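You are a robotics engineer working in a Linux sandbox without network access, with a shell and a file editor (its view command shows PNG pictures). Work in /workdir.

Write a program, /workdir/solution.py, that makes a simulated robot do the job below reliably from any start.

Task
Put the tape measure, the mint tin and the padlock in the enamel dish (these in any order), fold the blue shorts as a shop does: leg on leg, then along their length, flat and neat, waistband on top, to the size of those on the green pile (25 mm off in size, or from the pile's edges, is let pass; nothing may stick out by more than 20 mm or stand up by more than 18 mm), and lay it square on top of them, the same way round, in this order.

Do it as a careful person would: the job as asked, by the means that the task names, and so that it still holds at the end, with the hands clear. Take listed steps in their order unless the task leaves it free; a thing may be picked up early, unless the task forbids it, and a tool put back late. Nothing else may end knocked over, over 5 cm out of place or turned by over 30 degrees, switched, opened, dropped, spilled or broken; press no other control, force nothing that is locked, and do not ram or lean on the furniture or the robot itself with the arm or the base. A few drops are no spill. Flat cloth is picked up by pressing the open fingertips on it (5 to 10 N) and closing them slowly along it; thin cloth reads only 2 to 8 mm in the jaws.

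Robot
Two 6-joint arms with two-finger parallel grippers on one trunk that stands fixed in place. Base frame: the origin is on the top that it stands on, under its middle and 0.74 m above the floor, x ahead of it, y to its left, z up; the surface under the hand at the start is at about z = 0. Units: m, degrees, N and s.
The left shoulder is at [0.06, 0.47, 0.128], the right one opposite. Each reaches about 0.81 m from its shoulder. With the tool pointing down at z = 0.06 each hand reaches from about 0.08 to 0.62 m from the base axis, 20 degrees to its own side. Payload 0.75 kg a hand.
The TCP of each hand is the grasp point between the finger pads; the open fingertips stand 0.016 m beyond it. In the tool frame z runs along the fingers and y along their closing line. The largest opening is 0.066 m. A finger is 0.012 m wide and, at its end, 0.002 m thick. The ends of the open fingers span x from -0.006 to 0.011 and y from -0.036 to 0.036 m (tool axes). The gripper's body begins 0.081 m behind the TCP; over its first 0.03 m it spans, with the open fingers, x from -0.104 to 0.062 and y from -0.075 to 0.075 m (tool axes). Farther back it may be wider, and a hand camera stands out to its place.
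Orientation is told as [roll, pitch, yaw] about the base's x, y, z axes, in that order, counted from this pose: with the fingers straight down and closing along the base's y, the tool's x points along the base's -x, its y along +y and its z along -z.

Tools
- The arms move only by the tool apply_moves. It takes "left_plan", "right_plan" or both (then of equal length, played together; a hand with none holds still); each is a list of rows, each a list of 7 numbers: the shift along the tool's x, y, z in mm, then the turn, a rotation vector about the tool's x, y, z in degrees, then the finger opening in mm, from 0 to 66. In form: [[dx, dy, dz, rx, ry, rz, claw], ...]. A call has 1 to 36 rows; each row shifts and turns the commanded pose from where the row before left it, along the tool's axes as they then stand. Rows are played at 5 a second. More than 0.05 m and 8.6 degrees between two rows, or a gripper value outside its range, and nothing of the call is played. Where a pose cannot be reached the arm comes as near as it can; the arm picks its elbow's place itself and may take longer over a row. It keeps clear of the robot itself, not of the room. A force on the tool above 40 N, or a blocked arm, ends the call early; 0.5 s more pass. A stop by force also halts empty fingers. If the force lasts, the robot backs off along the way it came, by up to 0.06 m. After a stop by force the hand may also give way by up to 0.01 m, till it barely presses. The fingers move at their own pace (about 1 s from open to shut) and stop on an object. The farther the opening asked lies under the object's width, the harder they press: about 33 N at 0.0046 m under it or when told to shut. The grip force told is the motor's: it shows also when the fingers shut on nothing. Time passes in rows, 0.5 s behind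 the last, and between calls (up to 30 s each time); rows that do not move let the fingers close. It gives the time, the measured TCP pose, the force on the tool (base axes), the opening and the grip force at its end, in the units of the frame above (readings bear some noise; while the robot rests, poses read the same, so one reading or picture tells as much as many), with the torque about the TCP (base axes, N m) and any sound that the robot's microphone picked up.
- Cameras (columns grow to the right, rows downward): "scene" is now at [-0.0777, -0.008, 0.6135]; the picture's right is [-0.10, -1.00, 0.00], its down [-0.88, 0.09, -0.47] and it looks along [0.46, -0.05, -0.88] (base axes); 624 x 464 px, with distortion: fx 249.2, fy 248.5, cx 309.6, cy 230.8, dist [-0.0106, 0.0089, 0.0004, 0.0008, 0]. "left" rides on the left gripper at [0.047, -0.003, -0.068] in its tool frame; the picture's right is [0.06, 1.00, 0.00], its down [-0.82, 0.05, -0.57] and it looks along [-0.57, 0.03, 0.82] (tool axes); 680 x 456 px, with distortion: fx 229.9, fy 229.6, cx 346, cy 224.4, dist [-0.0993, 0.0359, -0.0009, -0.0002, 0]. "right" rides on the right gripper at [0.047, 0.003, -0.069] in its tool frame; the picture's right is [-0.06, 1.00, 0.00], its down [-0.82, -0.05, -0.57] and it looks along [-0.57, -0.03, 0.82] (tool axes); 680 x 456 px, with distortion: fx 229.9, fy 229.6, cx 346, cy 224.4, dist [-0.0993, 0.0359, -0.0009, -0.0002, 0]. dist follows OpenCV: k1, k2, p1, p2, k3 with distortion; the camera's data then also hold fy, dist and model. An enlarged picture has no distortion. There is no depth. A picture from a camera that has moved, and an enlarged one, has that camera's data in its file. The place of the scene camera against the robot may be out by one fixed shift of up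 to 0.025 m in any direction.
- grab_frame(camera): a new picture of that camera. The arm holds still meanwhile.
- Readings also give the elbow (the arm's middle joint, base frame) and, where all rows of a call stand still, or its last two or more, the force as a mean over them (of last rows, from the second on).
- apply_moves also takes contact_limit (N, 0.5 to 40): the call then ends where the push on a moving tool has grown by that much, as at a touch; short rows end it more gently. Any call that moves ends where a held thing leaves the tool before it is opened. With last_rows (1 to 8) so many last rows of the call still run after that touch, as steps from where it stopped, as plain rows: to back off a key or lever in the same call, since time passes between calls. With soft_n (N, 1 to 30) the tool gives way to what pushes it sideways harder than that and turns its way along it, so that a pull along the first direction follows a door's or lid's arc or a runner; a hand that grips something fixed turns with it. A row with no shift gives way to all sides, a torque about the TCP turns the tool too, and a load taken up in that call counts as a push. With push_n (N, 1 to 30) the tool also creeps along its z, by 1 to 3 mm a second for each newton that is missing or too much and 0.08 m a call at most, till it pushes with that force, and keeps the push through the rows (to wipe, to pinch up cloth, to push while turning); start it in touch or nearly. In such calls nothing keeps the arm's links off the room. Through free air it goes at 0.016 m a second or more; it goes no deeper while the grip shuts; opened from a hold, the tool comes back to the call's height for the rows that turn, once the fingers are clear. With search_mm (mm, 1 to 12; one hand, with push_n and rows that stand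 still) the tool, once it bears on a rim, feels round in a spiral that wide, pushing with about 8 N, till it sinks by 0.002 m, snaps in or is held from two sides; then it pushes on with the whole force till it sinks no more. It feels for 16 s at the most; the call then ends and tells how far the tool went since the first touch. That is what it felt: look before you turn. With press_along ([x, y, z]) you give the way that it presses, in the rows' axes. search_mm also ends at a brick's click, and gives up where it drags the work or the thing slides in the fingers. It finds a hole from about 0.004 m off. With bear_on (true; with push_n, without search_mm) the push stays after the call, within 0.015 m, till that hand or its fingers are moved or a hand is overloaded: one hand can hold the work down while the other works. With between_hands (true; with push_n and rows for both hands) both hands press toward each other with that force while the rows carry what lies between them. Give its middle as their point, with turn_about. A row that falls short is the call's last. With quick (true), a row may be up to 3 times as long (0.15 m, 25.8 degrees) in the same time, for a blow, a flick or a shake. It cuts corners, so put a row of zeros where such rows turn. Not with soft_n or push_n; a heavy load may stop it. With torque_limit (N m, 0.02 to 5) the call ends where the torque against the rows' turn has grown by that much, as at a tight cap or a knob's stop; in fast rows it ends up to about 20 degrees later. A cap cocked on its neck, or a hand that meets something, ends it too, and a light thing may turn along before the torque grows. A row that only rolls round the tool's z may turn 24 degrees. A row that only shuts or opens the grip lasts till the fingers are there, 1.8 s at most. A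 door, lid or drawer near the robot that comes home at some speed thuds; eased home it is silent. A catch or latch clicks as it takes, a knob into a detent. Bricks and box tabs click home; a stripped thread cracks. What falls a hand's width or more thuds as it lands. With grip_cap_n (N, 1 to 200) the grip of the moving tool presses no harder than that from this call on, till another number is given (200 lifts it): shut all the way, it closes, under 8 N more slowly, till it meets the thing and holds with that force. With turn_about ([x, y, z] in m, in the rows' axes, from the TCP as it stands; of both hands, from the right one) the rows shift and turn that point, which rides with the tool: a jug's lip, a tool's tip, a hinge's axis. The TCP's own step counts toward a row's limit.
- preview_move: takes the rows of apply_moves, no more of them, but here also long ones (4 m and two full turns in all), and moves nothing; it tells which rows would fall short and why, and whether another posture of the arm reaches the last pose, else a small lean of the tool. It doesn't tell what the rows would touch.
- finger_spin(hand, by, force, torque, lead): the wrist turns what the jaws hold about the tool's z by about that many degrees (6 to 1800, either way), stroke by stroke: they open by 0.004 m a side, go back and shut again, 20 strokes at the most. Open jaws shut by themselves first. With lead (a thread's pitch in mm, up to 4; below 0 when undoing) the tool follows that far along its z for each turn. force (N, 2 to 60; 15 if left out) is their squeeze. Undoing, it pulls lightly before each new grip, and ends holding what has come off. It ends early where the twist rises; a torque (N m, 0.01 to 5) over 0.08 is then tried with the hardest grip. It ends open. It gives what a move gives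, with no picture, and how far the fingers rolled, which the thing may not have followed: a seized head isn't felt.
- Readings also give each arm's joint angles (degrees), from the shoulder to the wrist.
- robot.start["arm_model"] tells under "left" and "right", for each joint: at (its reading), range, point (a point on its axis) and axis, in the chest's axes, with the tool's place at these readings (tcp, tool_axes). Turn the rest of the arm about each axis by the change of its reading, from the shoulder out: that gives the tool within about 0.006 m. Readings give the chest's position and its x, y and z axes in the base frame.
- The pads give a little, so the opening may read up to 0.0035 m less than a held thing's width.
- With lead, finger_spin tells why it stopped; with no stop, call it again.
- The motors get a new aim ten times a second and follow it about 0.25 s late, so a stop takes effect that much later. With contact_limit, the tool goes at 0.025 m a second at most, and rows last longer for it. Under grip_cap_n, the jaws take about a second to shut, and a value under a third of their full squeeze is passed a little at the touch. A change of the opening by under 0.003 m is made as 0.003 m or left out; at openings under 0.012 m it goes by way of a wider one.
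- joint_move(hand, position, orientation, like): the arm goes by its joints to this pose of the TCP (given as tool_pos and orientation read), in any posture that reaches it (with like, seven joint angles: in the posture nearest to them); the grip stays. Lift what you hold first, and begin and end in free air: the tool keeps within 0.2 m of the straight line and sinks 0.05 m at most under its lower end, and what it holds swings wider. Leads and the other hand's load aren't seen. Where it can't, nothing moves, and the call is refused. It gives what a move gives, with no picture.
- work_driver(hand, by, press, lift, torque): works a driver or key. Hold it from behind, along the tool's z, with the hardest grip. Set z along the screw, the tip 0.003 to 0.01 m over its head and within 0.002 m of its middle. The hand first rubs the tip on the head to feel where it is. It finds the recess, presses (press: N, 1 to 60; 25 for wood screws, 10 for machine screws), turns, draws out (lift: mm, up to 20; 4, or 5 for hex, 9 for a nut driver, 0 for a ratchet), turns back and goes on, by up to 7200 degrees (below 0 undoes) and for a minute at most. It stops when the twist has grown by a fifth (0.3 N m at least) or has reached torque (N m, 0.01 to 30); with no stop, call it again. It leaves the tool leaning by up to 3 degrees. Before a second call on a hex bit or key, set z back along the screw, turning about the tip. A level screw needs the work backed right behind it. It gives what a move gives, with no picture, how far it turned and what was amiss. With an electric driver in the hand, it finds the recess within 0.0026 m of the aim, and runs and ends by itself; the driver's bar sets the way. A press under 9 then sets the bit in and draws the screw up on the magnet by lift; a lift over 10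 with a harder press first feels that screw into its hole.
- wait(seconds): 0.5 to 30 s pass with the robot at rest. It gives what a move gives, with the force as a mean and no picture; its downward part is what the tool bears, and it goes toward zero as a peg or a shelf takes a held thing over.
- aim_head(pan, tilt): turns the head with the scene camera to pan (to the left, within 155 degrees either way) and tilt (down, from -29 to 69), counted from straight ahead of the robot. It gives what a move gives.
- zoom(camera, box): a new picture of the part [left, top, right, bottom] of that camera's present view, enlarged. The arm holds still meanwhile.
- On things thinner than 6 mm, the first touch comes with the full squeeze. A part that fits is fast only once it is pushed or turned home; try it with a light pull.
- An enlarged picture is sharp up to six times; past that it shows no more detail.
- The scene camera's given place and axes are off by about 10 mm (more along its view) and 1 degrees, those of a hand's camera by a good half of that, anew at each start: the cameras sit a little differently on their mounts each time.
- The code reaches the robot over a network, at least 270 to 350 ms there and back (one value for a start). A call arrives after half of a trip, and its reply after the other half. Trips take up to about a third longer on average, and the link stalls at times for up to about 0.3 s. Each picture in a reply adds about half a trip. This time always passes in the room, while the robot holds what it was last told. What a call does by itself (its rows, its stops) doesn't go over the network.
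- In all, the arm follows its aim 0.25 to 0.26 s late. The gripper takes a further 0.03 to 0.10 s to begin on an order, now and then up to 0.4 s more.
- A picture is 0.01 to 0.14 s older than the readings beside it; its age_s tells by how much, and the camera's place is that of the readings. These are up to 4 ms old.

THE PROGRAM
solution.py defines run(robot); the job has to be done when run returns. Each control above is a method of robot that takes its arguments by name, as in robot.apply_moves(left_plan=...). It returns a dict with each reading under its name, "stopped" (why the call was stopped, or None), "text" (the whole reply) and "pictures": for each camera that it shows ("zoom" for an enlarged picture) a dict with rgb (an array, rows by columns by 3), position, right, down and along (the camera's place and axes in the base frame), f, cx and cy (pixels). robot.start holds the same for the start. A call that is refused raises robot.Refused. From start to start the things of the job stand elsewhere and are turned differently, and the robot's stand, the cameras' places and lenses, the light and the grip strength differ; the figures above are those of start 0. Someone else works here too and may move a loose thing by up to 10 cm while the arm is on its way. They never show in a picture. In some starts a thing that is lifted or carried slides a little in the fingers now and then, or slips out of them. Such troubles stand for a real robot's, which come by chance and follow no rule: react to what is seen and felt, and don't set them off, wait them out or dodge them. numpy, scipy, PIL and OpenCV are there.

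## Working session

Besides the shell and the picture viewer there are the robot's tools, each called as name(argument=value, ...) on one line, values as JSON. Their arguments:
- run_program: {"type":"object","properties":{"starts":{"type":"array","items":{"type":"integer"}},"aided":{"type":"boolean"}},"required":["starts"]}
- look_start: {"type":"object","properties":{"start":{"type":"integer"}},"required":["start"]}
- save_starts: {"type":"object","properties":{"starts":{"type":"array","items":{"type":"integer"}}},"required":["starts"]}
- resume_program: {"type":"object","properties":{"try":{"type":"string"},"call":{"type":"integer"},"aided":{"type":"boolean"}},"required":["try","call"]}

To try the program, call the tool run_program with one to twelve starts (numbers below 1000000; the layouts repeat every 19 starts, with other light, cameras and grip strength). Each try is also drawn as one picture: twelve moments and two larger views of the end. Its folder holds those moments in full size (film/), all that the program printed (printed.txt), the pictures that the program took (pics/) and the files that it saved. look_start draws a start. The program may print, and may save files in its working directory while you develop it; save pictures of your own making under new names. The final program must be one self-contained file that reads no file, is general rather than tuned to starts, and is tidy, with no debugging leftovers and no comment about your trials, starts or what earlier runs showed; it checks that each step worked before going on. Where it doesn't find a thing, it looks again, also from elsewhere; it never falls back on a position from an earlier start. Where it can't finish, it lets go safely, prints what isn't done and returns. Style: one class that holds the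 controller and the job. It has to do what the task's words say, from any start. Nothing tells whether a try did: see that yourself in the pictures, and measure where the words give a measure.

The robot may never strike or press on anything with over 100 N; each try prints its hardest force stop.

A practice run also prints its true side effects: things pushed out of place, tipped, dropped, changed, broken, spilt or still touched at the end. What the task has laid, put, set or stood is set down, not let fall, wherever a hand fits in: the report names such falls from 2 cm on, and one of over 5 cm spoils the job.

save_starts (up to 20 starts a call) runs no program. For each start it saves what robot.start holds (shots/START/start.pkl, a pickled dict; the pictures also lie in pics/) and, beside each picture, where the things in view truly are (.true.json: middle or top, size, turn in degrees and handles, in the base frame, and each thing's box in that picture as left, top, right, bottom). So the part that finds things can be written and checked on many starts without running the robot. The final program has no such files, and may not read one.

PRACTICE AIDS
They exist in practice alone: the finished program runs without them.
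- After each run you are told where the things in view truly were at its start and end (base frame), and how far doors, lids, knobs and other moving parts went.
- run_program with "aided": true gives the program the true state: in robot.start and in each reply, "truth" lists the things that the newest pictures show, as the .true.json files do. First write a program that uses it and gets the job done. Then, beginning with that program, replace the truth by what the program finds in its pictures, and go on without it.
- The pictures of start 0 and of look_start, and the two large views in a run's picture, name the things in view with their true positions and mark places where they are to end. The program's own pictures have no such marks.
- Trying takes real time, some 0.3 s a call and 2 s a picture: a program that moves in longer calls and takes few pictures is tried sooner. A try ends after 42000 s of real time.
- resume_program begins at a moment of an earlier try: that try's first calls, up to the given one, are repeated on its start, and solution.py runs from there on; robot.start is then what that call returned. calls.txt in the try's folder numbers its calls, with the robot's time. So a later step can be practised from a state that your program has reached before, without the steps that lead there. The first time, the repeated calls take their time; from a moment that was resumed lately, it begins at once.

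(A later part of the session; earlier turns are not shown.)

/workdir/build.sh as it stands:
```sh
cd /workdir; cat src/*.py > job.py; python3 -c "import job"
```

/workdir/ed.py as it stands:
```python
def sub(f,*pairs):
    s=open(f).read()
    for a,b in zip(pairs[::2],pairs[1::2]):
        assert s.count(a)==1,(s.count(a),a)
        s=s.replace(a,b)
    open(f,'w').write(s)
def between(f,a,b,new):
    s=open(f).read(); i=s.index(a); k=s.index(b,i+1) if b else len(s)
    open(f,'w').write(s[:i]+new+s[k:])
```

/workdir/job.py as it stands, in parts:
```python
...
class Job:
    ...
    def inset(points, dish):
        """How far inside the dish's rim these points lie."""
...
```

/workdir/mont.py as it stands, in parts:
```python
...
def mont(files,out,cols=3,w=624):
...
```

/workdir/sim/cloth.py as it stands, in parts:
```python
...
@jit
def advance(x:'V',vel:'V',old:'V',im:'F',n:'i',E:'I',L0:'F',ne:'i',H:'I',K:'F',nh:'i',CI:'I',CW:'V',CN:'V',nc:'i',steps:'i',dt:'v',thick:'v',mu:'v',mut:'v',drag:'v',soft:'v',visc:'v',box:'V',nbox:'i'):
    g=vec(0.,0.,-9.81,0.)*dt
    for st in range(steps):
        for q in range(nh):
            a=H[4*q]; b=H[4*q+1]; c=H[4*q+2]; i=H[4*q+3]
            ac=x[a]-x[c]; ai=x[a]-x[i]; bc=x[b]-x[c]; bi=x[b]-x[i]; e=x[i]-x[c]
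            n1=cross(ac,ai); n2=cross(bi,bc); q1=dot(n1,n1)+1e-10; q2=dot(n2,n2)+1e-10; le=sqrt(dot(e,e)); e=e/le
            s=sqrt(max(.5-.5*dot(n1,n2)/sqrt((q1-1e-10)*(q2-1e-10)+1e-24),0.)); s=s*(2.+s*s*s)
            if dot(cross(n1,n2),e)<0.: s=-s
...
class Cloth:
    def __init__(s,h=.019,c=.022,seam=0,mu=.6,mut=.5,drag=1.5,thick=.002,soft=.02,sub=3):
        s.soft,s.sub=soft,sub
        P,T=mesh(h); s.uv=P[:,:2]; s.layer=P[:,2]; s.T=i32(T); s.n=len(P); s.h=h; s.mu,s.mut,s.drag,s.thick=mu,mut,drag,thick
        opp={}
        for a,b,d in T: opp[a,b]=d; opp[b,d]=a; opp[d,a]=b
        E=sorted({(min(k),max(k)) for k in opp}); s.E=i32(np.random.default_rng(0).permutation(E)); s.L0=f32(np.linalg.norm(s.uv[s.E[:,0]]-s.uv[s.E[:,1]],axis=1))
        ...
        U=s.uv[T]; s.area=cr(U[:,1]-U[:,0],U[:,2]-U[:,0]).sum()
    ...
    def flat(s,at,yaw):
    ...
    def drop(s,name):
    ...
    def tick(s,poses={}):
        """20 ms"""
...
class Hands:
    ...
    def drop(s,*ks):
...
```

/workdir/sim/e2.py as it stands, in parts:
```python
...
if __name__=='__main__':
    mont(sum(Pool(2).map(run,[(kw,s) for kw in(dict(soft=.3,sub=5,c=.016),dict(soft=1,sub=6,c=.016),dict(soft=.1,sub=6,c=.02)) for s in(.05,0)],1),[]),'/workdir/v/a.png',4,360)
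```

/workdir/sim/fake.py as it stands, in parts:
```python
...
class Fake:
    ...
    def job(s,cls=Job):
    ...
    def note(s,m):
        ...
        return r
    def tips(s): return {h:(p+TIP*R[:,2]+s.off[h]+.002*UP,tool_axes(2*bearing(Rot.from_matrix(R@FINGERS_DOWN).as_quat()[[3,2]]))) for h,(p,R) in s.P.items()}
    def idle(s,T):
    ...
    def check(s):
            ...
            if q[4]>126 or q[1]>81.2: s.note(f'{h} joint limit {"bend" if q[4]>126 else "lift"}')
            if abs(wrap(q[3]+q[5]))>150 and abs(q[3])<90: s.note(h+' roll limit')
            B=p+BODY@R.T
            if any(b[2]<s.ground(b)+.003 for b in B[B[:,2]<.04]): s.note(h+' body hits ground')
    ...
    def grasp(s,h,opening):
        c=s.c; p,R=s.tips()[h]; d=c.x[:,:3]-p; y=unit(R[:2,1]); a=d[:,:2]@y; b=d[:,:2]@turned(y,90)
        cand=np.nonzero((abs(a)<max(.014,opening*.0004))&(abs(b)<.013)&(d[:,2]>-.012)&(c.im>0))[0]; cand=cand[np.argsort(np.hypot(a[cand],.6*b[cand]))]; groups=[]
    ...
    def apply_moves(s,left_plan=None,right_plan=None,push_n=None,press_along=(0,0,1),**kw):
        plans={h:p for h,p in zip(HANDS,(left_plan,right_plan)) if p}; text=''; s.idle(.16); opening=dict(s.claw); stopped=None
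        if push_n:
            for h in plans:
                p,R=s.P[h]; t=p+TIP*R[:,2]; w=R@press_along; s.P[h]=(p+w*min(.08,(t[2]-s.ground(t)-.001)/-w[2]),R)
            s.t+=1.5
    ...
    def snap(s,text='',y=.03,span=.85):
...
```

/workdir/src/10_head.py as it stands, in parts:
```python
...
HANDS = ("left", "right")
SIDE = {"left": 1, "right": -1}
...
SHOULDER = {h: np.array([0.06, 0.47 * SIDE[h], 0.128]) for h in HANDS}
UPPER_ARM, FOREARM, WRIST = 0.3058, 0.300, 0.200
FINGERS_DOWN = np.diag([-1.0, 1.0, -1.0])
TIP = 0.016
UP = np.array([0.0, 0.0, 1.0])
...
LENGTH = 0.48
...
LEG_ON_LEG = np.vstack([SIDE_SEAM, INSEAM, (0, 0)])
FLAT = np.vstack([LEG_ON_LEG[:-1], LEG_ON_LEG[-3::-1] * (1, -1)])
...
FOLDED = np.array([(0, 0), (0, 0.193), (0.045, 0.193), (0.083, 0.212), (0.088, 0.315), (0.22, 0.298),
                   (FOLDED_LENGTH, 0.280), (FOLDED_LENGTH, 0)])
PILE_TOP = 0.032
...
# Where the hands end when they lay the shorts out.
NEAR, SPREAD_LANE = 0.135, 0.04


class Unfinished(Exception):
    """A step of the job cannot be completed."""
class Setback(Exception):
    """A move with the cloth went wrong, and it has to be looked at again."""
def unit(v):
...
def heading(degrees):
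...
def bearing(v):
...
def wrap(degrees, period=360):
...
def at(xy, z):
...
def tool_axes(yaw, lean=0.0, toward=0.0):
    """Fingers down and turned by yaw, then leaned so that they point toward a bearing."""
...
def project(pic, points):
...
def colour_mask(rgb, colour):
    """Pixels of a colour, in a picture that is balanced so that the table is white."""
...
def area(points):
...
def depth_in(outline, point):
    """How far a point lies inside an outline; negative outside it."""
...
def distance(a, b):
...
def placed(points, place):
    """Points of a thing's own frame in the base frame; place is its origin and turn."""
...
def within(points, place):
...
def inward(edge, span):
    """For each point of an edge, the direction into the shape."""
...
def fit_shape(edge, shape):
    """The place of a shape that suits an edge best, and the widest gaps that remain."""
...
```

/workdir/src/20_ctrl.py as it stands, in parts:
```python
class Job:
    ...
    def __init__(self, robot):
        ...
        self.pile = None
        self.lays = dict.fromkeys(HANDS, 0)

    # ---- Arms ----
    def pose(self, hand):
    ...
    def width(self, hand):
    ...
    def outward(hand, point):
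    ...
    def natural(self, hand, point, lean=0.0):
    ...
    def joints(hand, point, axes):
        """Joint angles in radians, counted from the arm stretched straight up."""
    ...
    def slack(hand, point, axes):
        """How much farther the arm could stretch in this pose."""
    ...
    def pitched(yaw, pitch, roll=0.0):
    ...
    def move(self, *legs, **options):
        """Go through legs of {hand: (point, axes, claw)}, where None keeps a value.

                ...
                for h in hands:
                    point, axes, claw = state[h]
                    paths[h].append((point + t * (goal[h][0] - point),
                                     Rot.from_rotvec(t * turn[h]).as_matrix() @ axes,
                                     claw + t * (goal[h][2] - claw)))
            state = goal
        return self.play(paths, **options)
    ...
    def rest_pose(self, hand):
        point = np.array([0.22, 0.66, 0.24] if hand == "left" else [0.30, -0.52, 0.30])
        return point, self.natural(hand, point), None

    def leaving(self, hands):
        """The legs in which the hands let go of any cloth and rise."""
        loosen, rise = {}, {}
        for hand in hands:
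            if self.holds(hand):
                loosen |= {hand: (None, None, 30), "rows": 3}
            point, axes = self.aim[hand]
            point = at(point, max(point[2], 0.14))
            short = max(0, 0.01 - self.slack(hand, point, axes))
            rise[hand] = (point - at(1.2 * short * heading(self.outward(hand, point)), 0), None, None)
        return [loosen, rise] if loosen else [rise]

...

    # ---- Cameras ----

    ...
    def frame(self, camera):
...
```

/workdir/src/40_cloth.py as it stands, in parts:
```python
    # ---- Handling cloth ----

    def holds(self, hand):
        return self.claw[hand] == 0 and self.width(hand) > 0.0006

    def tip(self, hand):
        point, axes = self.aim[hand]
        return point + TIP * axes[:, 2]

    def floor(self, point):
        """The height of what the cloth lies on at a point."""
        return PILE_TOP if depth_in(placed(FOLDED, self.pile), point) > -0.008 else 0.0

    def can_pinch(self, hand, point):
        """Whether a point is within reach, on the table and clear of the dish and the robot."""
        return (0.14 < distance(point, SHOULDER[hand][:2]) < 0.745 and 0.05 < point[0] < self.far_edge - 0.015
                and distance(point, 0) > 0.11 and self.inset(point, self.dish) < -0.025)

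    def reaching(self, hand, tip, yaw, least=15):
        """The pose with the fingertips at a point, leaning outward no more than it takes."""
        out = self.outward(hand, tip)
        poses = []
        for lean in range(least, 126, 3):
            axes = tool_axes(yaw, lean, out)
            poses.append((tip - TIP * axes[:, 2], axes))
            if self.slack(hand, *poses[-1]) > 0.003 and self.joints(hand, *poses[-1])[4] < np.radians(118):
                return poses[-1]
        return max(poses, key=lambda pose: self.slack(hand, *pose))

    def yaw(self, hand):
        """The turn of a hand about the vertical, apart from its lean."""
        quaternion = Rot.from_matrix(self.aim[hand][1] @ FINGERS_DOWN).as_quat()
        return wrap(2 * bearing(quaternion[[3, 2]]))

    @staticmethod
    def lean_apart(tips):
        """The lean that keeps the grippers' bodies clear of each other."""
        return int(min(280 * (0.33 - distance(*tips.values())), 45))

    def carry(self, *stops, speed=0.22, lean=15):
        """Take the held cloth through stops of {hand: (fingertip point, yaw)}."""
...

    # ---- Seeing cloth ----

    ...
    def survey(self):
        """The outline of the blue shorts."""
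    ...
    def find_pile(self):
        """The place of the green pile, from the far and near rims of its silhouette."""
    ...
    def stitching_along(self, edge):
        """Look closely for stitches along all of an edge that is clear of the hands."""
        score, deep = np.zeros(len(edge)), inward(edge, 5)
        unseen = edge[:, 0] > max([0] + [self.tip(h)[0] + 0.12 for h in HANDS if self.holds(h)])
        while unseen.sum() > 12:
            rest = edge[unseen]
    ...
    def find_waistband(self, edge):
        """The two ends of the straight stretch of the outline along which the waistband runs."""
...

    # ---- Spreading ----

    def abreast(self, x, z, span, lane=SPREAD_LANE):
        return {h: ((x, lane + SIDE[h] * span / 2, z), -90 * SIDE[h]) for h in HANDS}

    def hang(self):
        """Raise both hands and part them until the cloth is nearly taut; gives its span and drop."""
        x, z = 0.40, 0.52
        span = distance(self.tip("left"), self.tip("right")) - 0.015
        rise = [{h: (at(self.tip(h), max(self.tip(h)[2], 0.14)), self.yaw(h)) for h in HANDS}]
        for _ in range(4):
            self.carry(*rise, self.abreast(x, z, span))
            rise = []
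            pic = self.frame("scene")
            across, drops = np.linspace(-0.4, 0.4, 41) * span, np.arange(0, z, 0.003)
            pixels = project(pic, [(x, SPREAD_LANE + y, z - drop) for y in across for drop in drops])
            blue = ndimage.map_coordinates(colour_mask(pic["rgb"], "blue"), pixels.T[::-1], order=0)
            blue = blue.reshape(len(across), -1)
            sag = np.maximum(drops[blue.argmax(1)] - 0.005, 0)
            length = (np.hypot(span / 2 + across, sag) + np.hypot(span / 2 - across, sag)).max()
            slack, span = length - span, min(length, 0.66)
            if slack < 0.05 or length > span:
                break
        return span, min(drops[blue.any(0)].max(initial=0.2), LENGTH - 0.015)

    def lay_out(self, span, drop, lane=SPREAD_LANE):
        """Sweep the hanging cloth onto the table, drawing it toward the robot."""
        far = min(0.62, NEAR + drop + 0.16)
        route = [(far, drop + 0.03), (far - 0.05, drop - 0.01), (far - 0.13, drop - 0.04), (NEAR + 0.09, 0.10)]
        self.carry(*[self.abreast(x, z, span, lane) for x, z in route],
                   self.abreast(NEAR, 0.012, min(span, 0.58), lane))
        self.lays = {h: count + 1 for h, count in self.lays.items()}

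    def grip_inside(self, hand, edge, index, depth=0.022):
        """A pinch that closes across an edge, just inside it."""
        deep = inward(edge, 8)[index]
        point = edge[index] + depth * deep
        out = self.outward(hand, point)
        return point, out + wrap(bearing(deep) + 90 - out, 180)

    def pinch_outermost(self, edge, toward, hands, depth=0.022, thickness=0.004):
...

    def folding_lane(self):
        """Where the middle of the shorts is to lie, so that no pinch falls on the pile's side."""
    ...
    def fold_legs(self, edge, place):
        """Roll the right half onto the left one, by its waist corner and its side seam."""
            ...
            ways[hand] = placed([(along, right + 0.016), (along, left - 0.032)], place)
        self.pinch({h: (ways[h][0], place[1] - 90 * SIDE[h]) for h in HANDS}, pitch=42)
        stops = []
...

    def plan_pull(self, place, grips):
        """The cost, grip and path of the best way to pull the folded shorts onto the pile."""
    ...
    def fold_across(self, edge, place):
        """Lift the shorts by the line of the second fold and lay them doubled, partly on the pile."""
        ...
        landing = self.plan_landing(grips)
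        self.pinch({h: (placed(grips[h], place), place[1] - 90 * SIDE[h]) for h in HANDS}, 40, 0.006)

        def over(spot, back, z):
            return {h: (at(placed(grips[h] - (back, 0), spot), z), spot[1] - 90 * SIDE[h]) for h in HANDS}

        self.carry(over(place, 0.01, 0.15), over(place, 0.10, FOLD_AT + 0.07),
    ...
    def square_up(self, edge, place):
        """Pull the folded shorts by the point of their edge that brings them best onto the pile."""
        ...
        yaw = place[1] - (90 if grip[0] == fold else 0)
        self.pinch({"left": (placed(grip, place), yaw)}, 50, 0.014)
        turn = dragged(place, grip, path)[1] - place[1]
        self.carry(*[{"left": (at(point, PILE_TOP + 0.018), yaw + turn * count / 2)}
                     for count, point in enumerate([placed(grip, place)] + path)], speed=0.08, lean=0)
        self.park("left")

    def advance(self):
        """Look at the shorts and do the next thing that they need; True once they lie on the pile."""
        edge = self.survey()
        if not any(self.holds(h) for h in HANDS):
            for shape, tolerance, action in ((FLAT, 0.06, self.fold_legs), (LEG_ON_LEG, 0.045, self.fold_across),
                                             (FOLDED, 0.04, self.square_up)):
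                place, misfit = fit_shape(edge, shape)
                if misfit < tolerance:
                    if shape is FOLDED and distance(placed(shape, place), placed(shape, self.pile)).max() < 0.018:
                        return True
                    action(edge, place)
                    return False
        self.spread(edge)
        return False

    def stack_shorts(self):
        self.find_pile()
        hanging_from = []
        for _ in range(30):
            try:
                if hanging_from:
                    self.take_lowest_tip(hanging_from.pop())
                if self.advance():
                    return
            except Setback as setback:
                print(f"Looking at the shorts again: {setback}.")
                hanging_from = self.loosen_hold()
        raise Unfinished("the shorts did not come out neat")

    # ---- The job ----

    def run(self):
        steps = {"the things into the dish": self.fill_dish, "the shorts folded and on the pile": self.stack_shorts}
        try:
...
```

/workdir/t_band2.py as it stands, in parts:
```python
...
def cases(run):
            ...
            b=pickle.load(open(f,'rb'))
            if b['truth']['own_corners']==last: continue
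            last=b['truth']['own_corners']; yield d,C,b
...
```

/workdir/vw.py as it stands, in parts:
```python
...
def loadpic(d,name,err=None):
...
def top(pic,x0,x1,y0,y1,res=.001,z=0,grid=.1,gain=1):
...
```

View /workdir/v/a.png

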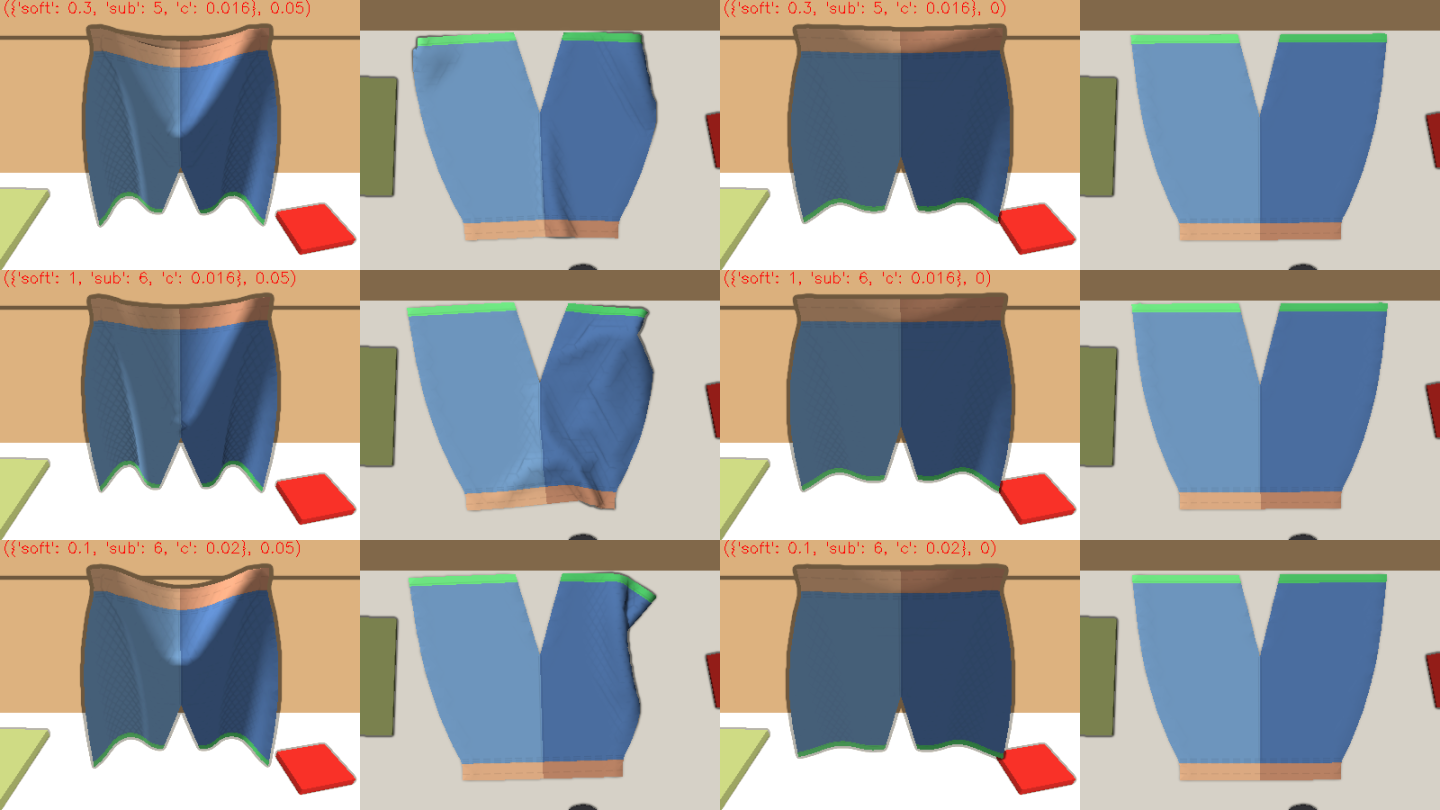

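```bash
cd /workdir && cp -r src src_011
export OMP_NUM_THREADS=1 OPENBLAS_NUM_THREADS=1 && python3 - <<'E'
from ed import *
H,C,K='src/10_head.py','src/20_ctrl.py','src/40_cloth.py'
sub(C,"        self.lays = dict.fromkeys(HANDS, 0)\n","        self.laid_across = False\n",
'''                    point, axes, claw = state[h]
                    paths[h].append((point + t * (goal[h][0] - point),
                                     Rot.from_rotvec(t * turn[h]).as_matrix() @ axes,
                                     claw + t * (goal[h][2] - claw)))
''','''                    point, axes, claw = state[h]
                    point, axes = point + t * (goal[h][0] - point), Rot.from_rotvec(t * turn[h]).as_matrix() @ axes
                    point = point + min(self.slack(h, point, axes), 0) * unit(point - WRIST * axes[:, 2] - SHOULDER[h])
                    paths[h].append((point, axes, claw + t * (goal[h][2] - claw)))
''')
between(C,'    def leaving','    # ---- Cameras','''    def leaving(self, hands):
        """The legs in which the hands let go of any cloth and rise."""
        loosen = {h: (None, None, 36) for h in hands if self.claw[h] == 0}
        rise = {h: (at(self.aim[h][0], max(self.aim[h][0][2], 0.13)), None, None) for h in hands}
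        return [loosen | {"rows": 3}, rise] if loosen else [rise]

    def park(self, *hands):
        """Raise the hands and take them out of the scene camera's view of the table."""
        self.move(*self.leaving(hands), {h: self.rest_pose(h) for h in hands} | {"speed": 0.24})

''')
sub(C,'''        return point, self.natural(hand, point), None
''','''        return point, tool_axes(-30 * SIDE[hand]), None
''')
between(K,'    # ---- Handling cloth','    # ---- Seeing cloth','''    # ---- Handling cloth ----

    def holds(self, hand):
        return self.claw[hand] == 0 and self.width(hand) > 0.0003

    def tip(self, hand):
        point, axes = self.aim[hand]
        return point + TIP * axes[:, 2]

    def floor(self, point):
        """The height of what the cloth lies on at a point."""
        return PILE_TOP if depth_in(placed(FOLDED, self.pile), point) > -0.008 else 0.0

    def can_pinch(self, hand, point):
        """Whether a point is within reach, on the table and clear of the dish and the robot."""
        return (distance(point, SHOULDER[hand][:2]) < 0.74 and 0.05 < point[0] < self.far_edge - 0.02
                and min(distance(point, SHOULDER[h][:2]) for h in HANDS) > 0.15
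                and distance(point, 0) > 0.11 and self.inset(point, self.dish) < -0.03)

    def easy(self, hand, point, axes):
        """Whether the arm reaches a pose with its wrist well bent, so that it cannot flip."""
        twist, bend = self.joints(hand, point, axes)[3:5]
        return self.slack(hand, point, axes) > 0.002 and bend * np.cos(twist) > 0.3 and bend < 2.06

    def reaching(self, hand, tip, yaw, lean=0):
        """The pose with the fingertips at a point whose outward lean is nearest to the one wanted."""
        out = self.outward(hand, tip)
        turns = [tool_axes(yaw, a, out) for a in sorted(range(0, 126, 3), key=lambda a: abs(a - lean))]
        poses = [(tip - TIP * axes[:, 2], axes) for axes in turns]
        return next((pose for pose in poses if self.easy(hand, *pose)),
                    max(poses, key=lambda pose: self.slack(hand, *pose)))

    def level_pinch(self, hand, tip, yaw, pitch=0):
        """The pose nearest to this yaw and pitch that puts both fingertips level about a point."""
        out = self.outward(hand, tip)
        for turn in out + np.linspace(1, 0, 16) * np.clip(wrap(yaw - out), -135, 135):
            for slant in sorted(range(0, 49, 3), key=lambda a: abs(a - pitch)):
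                axes = self.pitched(turn, slant)
                if self.easy(hand, tip - TIP * axes[:, 2], axes):
                    return tip - TIP * axes[:, 2], axes
        return self.reaching(hand, tip, out, 48)

    def yaw(self, hand):
        """The turn of a hand about the vertical, apart from its lean."""
        quaternion = Rot.from_matrix(self.aim[hand][1] @ FINGERS_DOWN).as_quat()
        return wrap(2 * bearing(quaternion[[3, 2]]))

    @staticmethod
    def lean_apart(tips):
        """The lean that keeps the grippers' bodies clear of each other."""
        return min(220 * (0.32 - distance(*tips)), 39) if len(tips) == 2 else 0

    def holding_at(self, stop):
        """The leg that takes the hands to {hand: (fingertip point, yaw)}."""
        lean = self.lean_apart([tip for tip, _ in stop.values()])
        return {h: (*self.reaching(h, np.array(tip), yaw, lean), None) for h, (tip, yaw) in stop.items()}

    def carry(self, *legs, speed=0.22, **options):
        """Move with the cloth in hand, and make sure that it still is."""
        arrived = self.move(*[leg | {"speed": speed} for leg in legs], **options)
        if not all(self.holds(h) for h in HANDS if h in legs[0]):
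            raise Setback("the cloth slipped")
        if not arrived:
            raise Setback(self.reading["stopped"] or "an arm fell short")

    def follow_push(self, hand, way):
        """Bring the aim up to date after the hand has crept along a direction."""
        point, axes = self.aim[hand]
        self.aim[hand] = (point + ((self.pose(hand)[0] - point) @ way + 0.004) * way, axes)

    def pinch(self, grips, opening=44, thickness=0.004, pitch=0):
        """Press the open fingertips on the cloth at {hand: (point, yaw)} and shut them; False if one is empty."""
        tips = {h: at(point - 0.003 * heading(self.outward(h, point)), self.floor(point) + thickness)
                for h, (point, _) in grips.items()}
        pitch = max(pitch, self.lean_apart([tips.get(h, self.tip(h)) for h in HANDS]))
        poses = {h: self.level_pinch(h, tips[h], grips[h][1], pitch) for h in grips}
        above = {h: (point + 0.05 * UP - 0.034 * axes[:, 2], axes, opening) for h, (point, axes) in poses.items()}
        down = {h: (point, None, None) for h, (point, _) in poses.items()}
        if not self.move(*self.leaving(grips), above | {"speed": 0.24}, down | {"speed": 0.14}):
            raise Setback("the way to the cloth was blocked")
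        press = unit(sum(-UP @ axes for _, axes in poses.values()))
        shut = {h: (None, None, 0) for h in grips} | {"rows": 3}
        done = self.move({h: (None, None, None) for h in grips} | {"rows": 2}, shut, push_n=7, press_along=press.tolist())
        if done:
            for hand, (_, axes) in poses.items():
                self.follow_push(hand, axes @ press)
        else:
            self.move(shut)
        return all(self.holds(h) for h in grips)

    def take(self, grips, edge, **how):
        """Pinch the cloth; a hand that comes up empty tries again, farther inside the outline."""
        for _ in range(3):
            if self.pinch(grips, **how):
                return
            grips = {h: (max(point + 0.012 * heading(np.arange(0, 360, 15)).T, key=lambda p: depth_in(edge, p)), yaw)
                     for h, (point, yaw) in grips.items() if not self.holds(h)}
            how["opening"] = 56
        raise Setback("the fingers came up empty")

    def let_go(self):
        """Lay whatever cloth is still held up across the middle of the table and clear the hands away."""
        holding = [h for h in HANDS if self.holds(h) and self.tip(h)[2] > 0.15][:1]
        self.park(*[h for h in HANDS if h not in holding])
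        for hand in holding:
            route = [(0.36, -0.06, 0.62), (0.35, 0.06, 0.34), (0.30, 0.17, 0.05)]
            self.move(*[self.holding_at({hand: ((x, SPREAD_LANE + y * SIDE[hand], z), -70 * SIDE[hand])})
                        for x, y, z in route])
            self.park(hand)

''')
sub(K,'''        """Look closely for stitches along all of an edge that is clear of the hands."""
        score, deep = np.zeros(len(edge)), inward(edge, 5)
        unseen = edge[:, 0] > max([0] + [self.tip(h)[0] + 0.12 for h in HANDS if self.holds(h)])
''','''        """Look closely for stitches along all of an edge."""
        score, deep, unseen = np.zeros(len(edge)), inward(edge, 5), np.ones(len(edge), bool)
''')
between(K,'    # ---- Spreading','    def folding_lane','''    # ---- Spreading ----

    def abreast(self, x, z, span, lane=SPREAD_LANE):
        return self.holding_at({h: ((x, lane + SIDE[h] * span / 2, z), -90 * SIDE[h]) for h in HANDS})

    def span(self):
        return distance(*[point + TIP * axes[:, 2] for point, axes in map(self.pose, HANDS)])

    def hang(self):
        """Raise both hands and part them until the cloth is taut; gives its span and its drop."""
        x, z = 0.40, 0.52
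        rise = {h: (at(self.tip(h), 0.14), self.yaw(h)) for h in HANDS}
        self.carry(self.holding_at(rise), self.abreast(x, z, self.span() - 0.01))
        apart = unit(sum(SIDE[h] * self.aim[h][1][1] for h in HANDS))
        for _ in range(3):
            before = self.span()
            self.carry({h: (None, None, None) for h in HANDS}, push_n=TENSION, press_along=apart.tolist())
            for hand in HANDS:
                self.follow_push(hand, self.aim[hand][1] @ apart)
            if self.span() < before + 0.11:
                break
        pic, drops = self.frame("scene"), np.arange(0, LENGTH - 0.012, 0.005)
        across = SPREAD_LANE + np.linspace(-0.4, 0.4, 21) * self.span()
        pixels = project(pic, [(x, y, z - drop) for y in across for drop in drops])
        blue = ndimage.map_coordinates(colour_mask(pic["rgb"], "blue"), pixels.T[::-1], order=0)
        return self.span(), drops[blue.reshape(len(across), -1).any(0)].max(initial=0.2)

    def lay_out(self, span, drop):
        """Sweep the hanging cloth onto the table, drawing it toward the robot."""
        by_waist = 0.27 < span < 0.39 and drop > 0.42
        near, lane = (NEAR, self.folding_lane()) if by_waist else (NEAR + 0.045, SPREAD_LANE)
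        far = min(0.62, near + drop + 0.16)
        route = [(far, drop + 0.03), (far - 0.05, drop - 0.01), (far - 0.13, drop - 0.04), (near + 0.09, 0.10)]
        self.carry(*[self.abreast(x, z, span, lane) for x, z in route],
                   self.abreast(near, 0.004, min(span, 0.56), lane))
        self.park(*HANDS)

    def share_out(self, points):
        """Two points as a grip for each hand, facing each other; None if the hands cannot take them."""
        for left, right in sorted([points, points[::-1]], key=lambda pair: pair[1][1]):
            if self.can_pinch("left", left) and self.can_pinch("right", right) and unit(left - right)[1] > -0.3:
                return {"left": (left, bearing(right - left)), "right": (right, bearing(left - right))}
        return None

    def end_grips(self, ends):
        """Grips just inside both ends of a run of the outline, or as near to them as the hands reach."""
        along, length = bearing(ends[1] - ends[0]), distance(*ends)
        for first, last in sorted(product(np.arange(0.02, 0.2, 0.03), repeat=2), key=sum):
            grips = self.share_out(placed([(first, 0.02), (length - last, 0.02)], (ends[0], along)))
            if grips and length - first - last > 0.11:
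                return grips
        return None

    def wide_grips(self, edge):
        """Grips far apart: across the table, or aslant if the cloth was last held that way."""
        inside = edge + 0.03 * inward(edge, 8)
        for index in np.argsort(-edge[:, 0]) if self.laid_across else []:
            grips = self.share_out([inside[index], inside[np.argmax(distance(edge, edge[index]))]])
            if grips:
                return grips
        reached = {h: [p for p in inside if self.can_pinch(h, p)] for h in HANDS}
        if not all(reached.values()):
            return None
        points = [max(reached[h], key=lambda p: p @ heading(75 * SIDE[h])) for h in HANDS]
        return self.share_out(points) if distance(*points) > 0.11 else None

    def fetch(self, edge):
        """Bring cloth that only one hand reaches back to the middle of the table."""
        spots = [(h, p) for h in HANDS for p in edge + 0.04 * inward(edge, 8) if self.can_pinch(h, p)]
        if not spots:
            raise Unfinished("the blue shorts are out of reach")
        hand, point = min(spots, key=lambda spot: distance(spot[1], (0.33, 0.1 * SIDE[spot[0]])))
        self.take({hand: (point, self.outward(hand, point))}, edge, thickness=0.012)
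        self.carry(self.holding_at({hand: (at(point, 0.3), self.yaw(hand))}))
        self.let_go()

    def spread(self, edge, ends=None):
        """One round of taking a better hold, letting the shorts hang out and laying them down."""
        if ends is None and area(edge) > 0.27 * area(FLAT):
            ends = self.find_waistband(edge)
        by_ends = ends and self.end_grips(ends)
        grips = by_ends or self.wide_grips(edge)
        self.laid_across = False
        if not grips:
            return self.fetch(edge)
        self.take(grips, edge, thickness=0.004 if by_ends else 0.012)
        self.lay_out(*self.hang())
        self.laid_across = True

    # ---- Folding and stacking ----

''')
between(K,'        self.pinch({h: (ways[h][0]','    def plan_pull','''        yaws = {h: place[1] - 90 * SIDE[h] for h in HANDS}
        self.take({h: (ways[h][0], yaws[h]) for h in HANDS}, edge, pitch=42)
        legs = []
        for angle in np.linspace(0, np.pi, 7)[1:]:
            share = (1 - np.cos(angle)) / 2
            tips = {h: at(a + share * (b - a), 0.014 + 0.17 * distance(a, b) * np.sin(angle) + share * self.floor(b))
                    for h, (a, b) in ways.items()}
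            legs.append({h: (*self.level_pinch(h, tips[h], yaws[h], 45), None) for h in HANDS})
        self.carry(*legs, speed=0.15)
        self.park(*HANDS)

''')
sub(K,'''self.pinch({h: (placed(grips[h], place), place[1] - 90 * SIDE[h]) for h in HANDS}, 40, 0.006)''','''self.take({h: (placed(grips[h], place), place[1] - 90 * SIDE[h]) for h in HANDS}, edge, thickness=0.006)''',
'''            return {h: (at(placed(grips[h] - (back, 0), spot), z), spot[1] - 90 * SIDE[h]) for h in HANDS}
''','''            return self.holding_at({h: (at(placed(grips[h] - (back, 0), spot), z), spot[1] - 90 * SIDE[h])
                                    for h in HANDS})
''','''self.pinch({"left": (placed(grip, place), yaw)}, 50, 0.014)''','''self.take({"left": (placed(grip, place), yaw)}, edge, opening=50, thickness=0.014)''',
'''[{"left": (at(point, PILE_TOP + 0.018), yaw + turn * count / 2)}''','''[self.holding_at({"left": (at(point, PILE_TOP + 0.018), yaw + turn * count / 2)})''',"speed=0.08, lean=0","speed=0.08")
between(K,'    def advance',None,'''    def advance(self):
        """Look at the shorts and do the next thing that they need; True once they lie on the pile."""
        edge = self.survey()
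        place, misfit = fit_shape(edge, FOLDED)
        if misfit < 0.04:
            if distance(placed(FOLDED, place), placed(FOLDED, self.pile)).max() < 0.018:
                return True
            return self.square_up(edge, place)
        place, misfit = fit_shape(edge, LEG_ON_LEG)
        if misfit < 0.045:
            return self.fold_across(edge, place)
        place, misfit = fit_shape(edge, FLAT)
        if misfit < 0.05:
            return self.fold_legs(edge, place)
        return self.spread(edge, self.waist_corners(edge, place) if area(edge) > 0.72 * area(FLAT) else None)

    @staticmethod
    def waist_corners(edge, place):
        own = within(edge, place)
        return [edge[np.argmax(own @ (-1, 0.6 * side))] for side in (1, -1)]

    def stack_shorts(self):
        self.find_pile()
        for _ in range(30):
            try:
                if self.advance():
                    return
            except Setback as setback:
                print(f"Looking at the shorts again: {setback}.")
                self.let_go()
        raise Unfinished("the shorts did not come out neat")

''')
F='sim/fake.py'
sub('sim/cloth.py',"c=.022,","c=.015,","soft=.02,sub=3","soft=.3,sub=5")
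sub(F,"tool_axes(2*bearing(Rot.from_matrix(R@FINGERS_DOWN).as_quat()[[3,2]])))","R)",
"y=unit(R[:2,1])","y=unit(R[:2,1])",
"            if abs(wrap(q[3]+q[5]))>150 and abs(q[3])<90: s.note(h+' roll limit')\n","            if abs(q[5])>170: s.note(h+' roll limit')\n            if abs(q[3])>90 or q[4]<12: s.note(h+' WRIST FLIP')\n",
"        if push_n:\n            for h in plans:\n                p,R=s.P[h]; t=",
"""        pull=push_n and all(abs((s.P[h][1]@press_along)[2])<.5 for h in plans)
        if pull:
            for _ in range(125):
                c=s.c; st=distance(c.x[c.E[:,0]],c.x[c.E[:,1]])/c.L0
                if np.sort(st)[-25]>1.012: break
                for h in plans: s.P[h]=(s.P[h][0]+s.P[h][1]@press_along*.00064,s.P[h][1])
                c.tick(s.tips()); s.t+=.04
        elif push_n:
            for h in plans:
                p,R=s.P[h]; t=""","        if push_n:\n            for h in plans: r[h","        if push_n and not pull:\n            for h in plans: r[h")
E
sh build.sh; cat sim/f1.py
```

```text
from fake import *
from multiprocessing import Pool
import traceback,time
def run(k):
    r=Fake(k,k); j=r.job(); c=r.c; c.flat((.5,.03),180); c.x[:,2]+=.036
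    c.flat((.12,j.folding_lane()),0); c.x[:,2]+=.036; r.idle(1); t0=time.time()
    try:
        r.snap(str(k),.2)
        for n in range(4):
            try:
                if j.advance(): r.note('done'); break
            except Setback as e: r.note(str(e)); j.set_down()
            r.snap(f'top {c.x[:,2].max():.3f}\nL{r.uv.get("left")}\nR{r.uv.get("right")}',.3)
    except Exception: traceback.print_exc()
    print(k,round(r.t),round(time.time()-t0),r.notes,flush=True)
    return (r.film+[r.film[0]*0]*6)[:6]
mont(sum(Pool(2).map(run,map(int,sys.argv[1:]),1),[]),'/workdir/v/a.png',6,320)
```

```bash
cd /workdir && export OMP_NUM_THREADS=1 OPENBLAS_NUM_THREADS=1 && python3 - <<'E'
from ed import *
sub('src/10_head.py',"NEAR, SPREAD_LANE = 0.135, 0.04\n","NEAR, SPREAD_LANE = 0.135, 0.04\nTENSION = 3\n")
E
sh build.sh; cd sim; cat > f1.py <<'E'
from fake import *
from multiprocessing import Pool
import traceback,time
def run(k):
    r=Fake(k,k); j=r.job(); c=r.c
    c.flat((.12,.04),0); c.x[:,2]+=.036; r.idle(1); t0=time.time()
    try:
        e=j.survey(); j.spread(e,j.waist_corners(e,fit_shape(e,FLAT)[0])); r.snap(str(k),.2)
        for n in range(4):
            try:
                if j.advance(): r.note('done'); break
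            except Setback as e: r.note(str(e)); j.let_go()
            r.snap(f'top {c.x[:,2].max():.3f}\nL{r.uv.get("left")}\nR{r.uv.get("right")}',.3)
    except Exception: traceback.print_exc()
    print(k,round(r.t),round(time.time()-t0),r.notes,flush=True)
    return (r.film+[r.film[0]*0]*5)[:5]
mont(sum(Pool(2).map(run,map(int,sys.argv[1:]),1),[]),'/workdir/v/a.png',5,360)
E
time python3 f1.py 1 9 4 7
```

```text
9 115 95 ['60 right WRIST FLIP', '61 right body hits ground', '107 arms collide', '111 arms collide']
1 117 113 ['16 right WRIST FLIP', '62 right WRIST FLIP', '62 right body hits ground', '85 right WRIST FLIP', '87 arms collide', '91 arms collide', '110 right WRIST FLIP', '111 right body hits ground', '114 right WRIST FLIP']
7 115 66 ['16 right WRIST FLIP', '61 right WRIST FLIP', '62 right body hits ground', '71 right WRIST FLIP', '71 right roll limit', '72 right body hits ground', '75 right joint limit lift', '75 right roll limit', '75 right WRIST FLIP', '77 right body hits ground', '83 right WRIST FLIP', '83 right body hits ground']
4 119 86 ['16 right WRIST FLIP', '30 right near post', '35 right near post', '41 right WRIST FLIP', '62 right near post', '84 right WRIST FLIP', '85 right roll limit', '89 right WRIST FLIP', '89 right body hits ground']
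real	3m3.894s
user	6m2.856s
sys	0m1.189s
```

View /workdir/v/a.png

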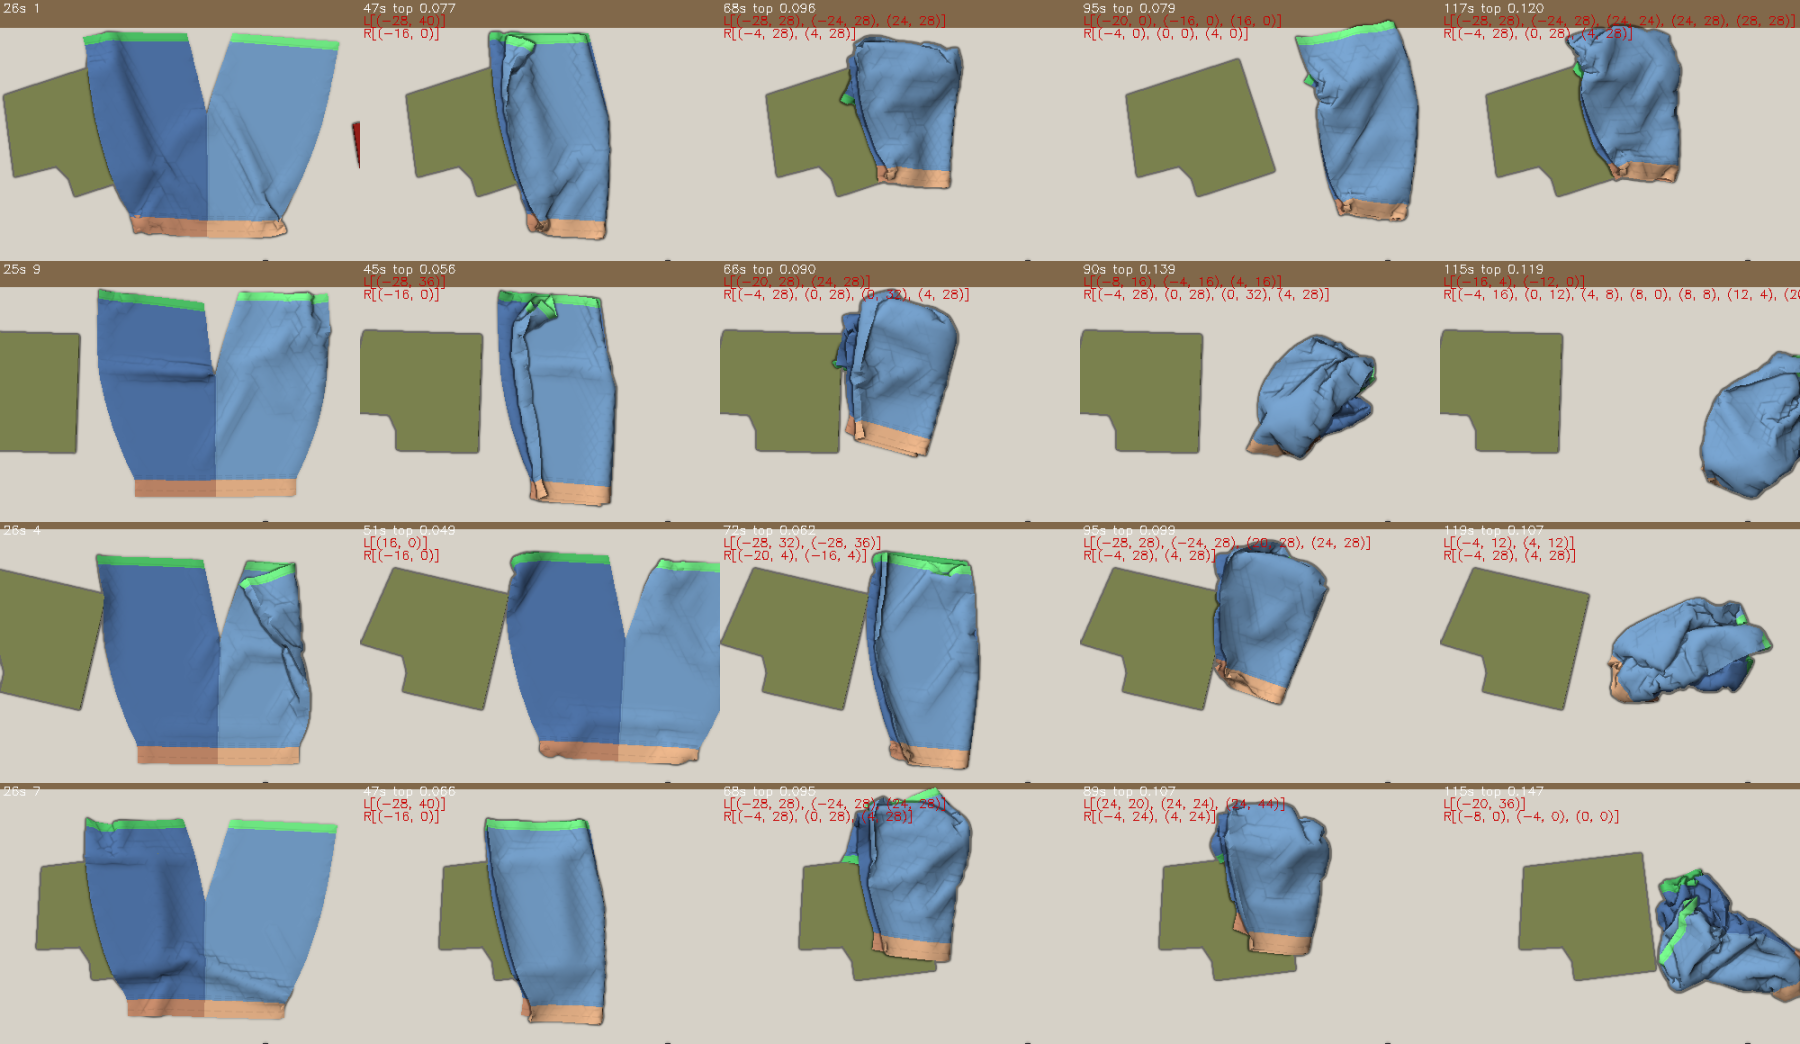

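```bash
cd /workdir && export OMP_NUM_THREADS=1 && python3 - <<'E'
from t_band2 import *
ims=[]
for d,C,b in cases('011'):
    key=(int(d[-2:]),b['calls'][0])
    if key in[(32,86),(20,138),(35,96),(20,119),(26,127),(31,150)]:
        q=min(b['truth']['own_corners'][:2],key=lambda q:q[1]); x,y=q[0]-.07,q[1]+.02
        best=None
        for n in range(b['calls'][0]+1,b['calls'][1]+1):
            p=loadpic(d,C[n-1]['pic'],C[n-1]['cam']); im=top(p,x-.14,x+.13,y-.08,y+.08,.0005,.005,0); sc=(im.sum(2)>0).mean()
            if best is None or sc>best[0]: best=sc,im
        im=np.clip(best[1]*(170/np.median(best[1][200:400,20:100,0])),0,255).astype(np.uint8); cv2.putText(im,str(key),(3,14),0,.5,(0,0,255),1); ims.append(im)
mont(ims,'v/a.png',6,300)
E
```

```text
(no output)
```

View /workdir/v/a.png

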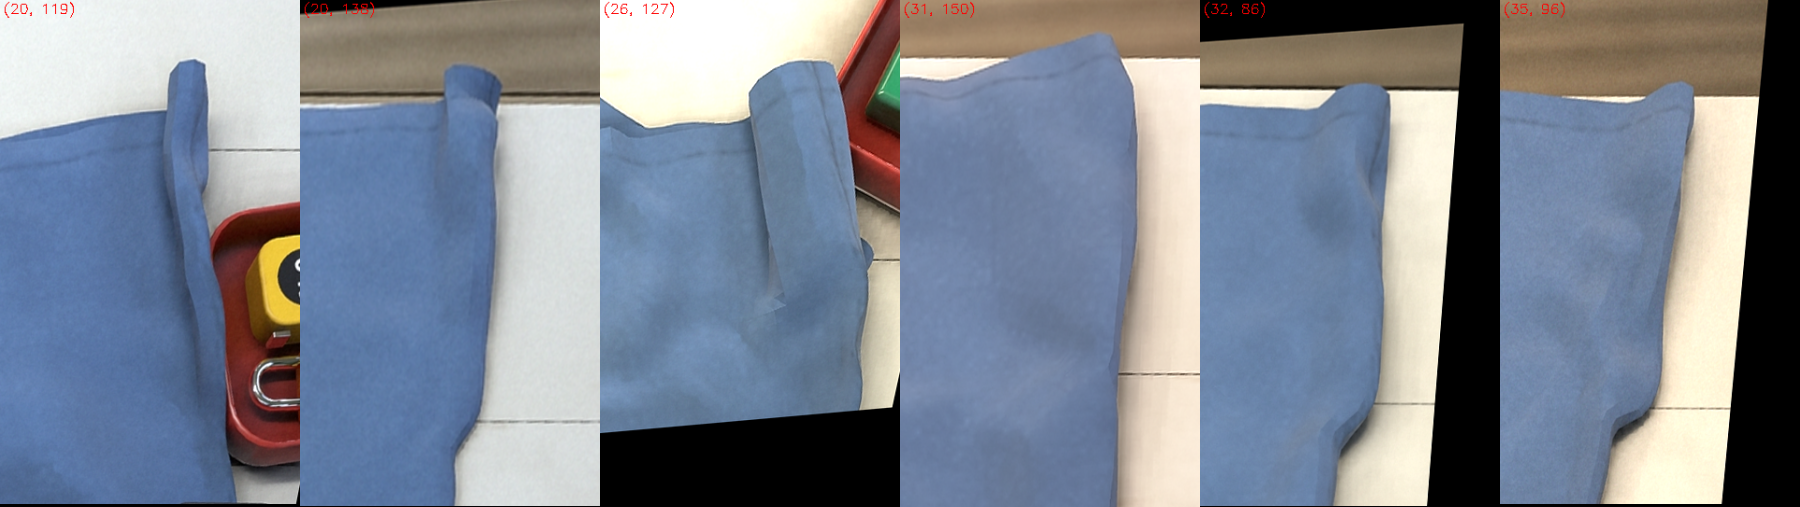

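```bash
cd /workdir && export OMP_NUM_THREADS=1 OPENBLAS_NUM_THREADS=1 && python3 - <<'E'
from ed import *
K='src/40_cloth.py'
sub(K,'''        return next((pose for pose in poses if self.easy(hand, *pose)),
                    max(poses, key=lambda pose: self.slack(hand, *pose)))
''','''        farthest = max((pose for pose in poses if self.bend(hand, *pose) > 0.13),
                       key=lambda pose: self.slack(hand, *pose), default=poses[0])
        return next((pose for pose in poses if self.easy(hand, *pose)), farthest)
''','''    def easy(self, hand, point, axes):
        """Whether the arm reaches a pose with its wrist well bent, so that it cannot flip."""
        twist, bend = self.joints(hand, point, axes)[3:5]
        return self.slack(hand, point, axes) > 0.002 and bend * np.cos(twist) > 0.3 and bend < 2.06
''','''    def bend(self, hand, point, axes):
        """How far the wrist is bent downward, in radians."""
        twist, bend = self.joints(hand, point, axes)[3:5]
        return bend * np.cos(twist)

    def easy(self, hand, point, axes):
        """Whether the arm reaches a pose with its wrist well bent, so that it cannot flip."""
        return self.slack(hand, point, axes) > 0.002 and 0.3 < self.bend(hand, point, axes) < 2.0
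''',"far = min(0.62,","far = min(0.61,")
sub('sim/cloth.py',"c=.015,","c=.02,","soft=.3,sub=5","soft=.06,sub=4")
sub('sim/fake.py',"q[4]<12","q[4]<6")
E
sh build.sh; cd sim; time python3 f1.py 1 9 4 7
```

```text
9 96 61 []
1 105 79 []
4 96 65 []
7 92 62 []
real	2m24.855s
user	4m30.782s
sys	0m0.921s
```

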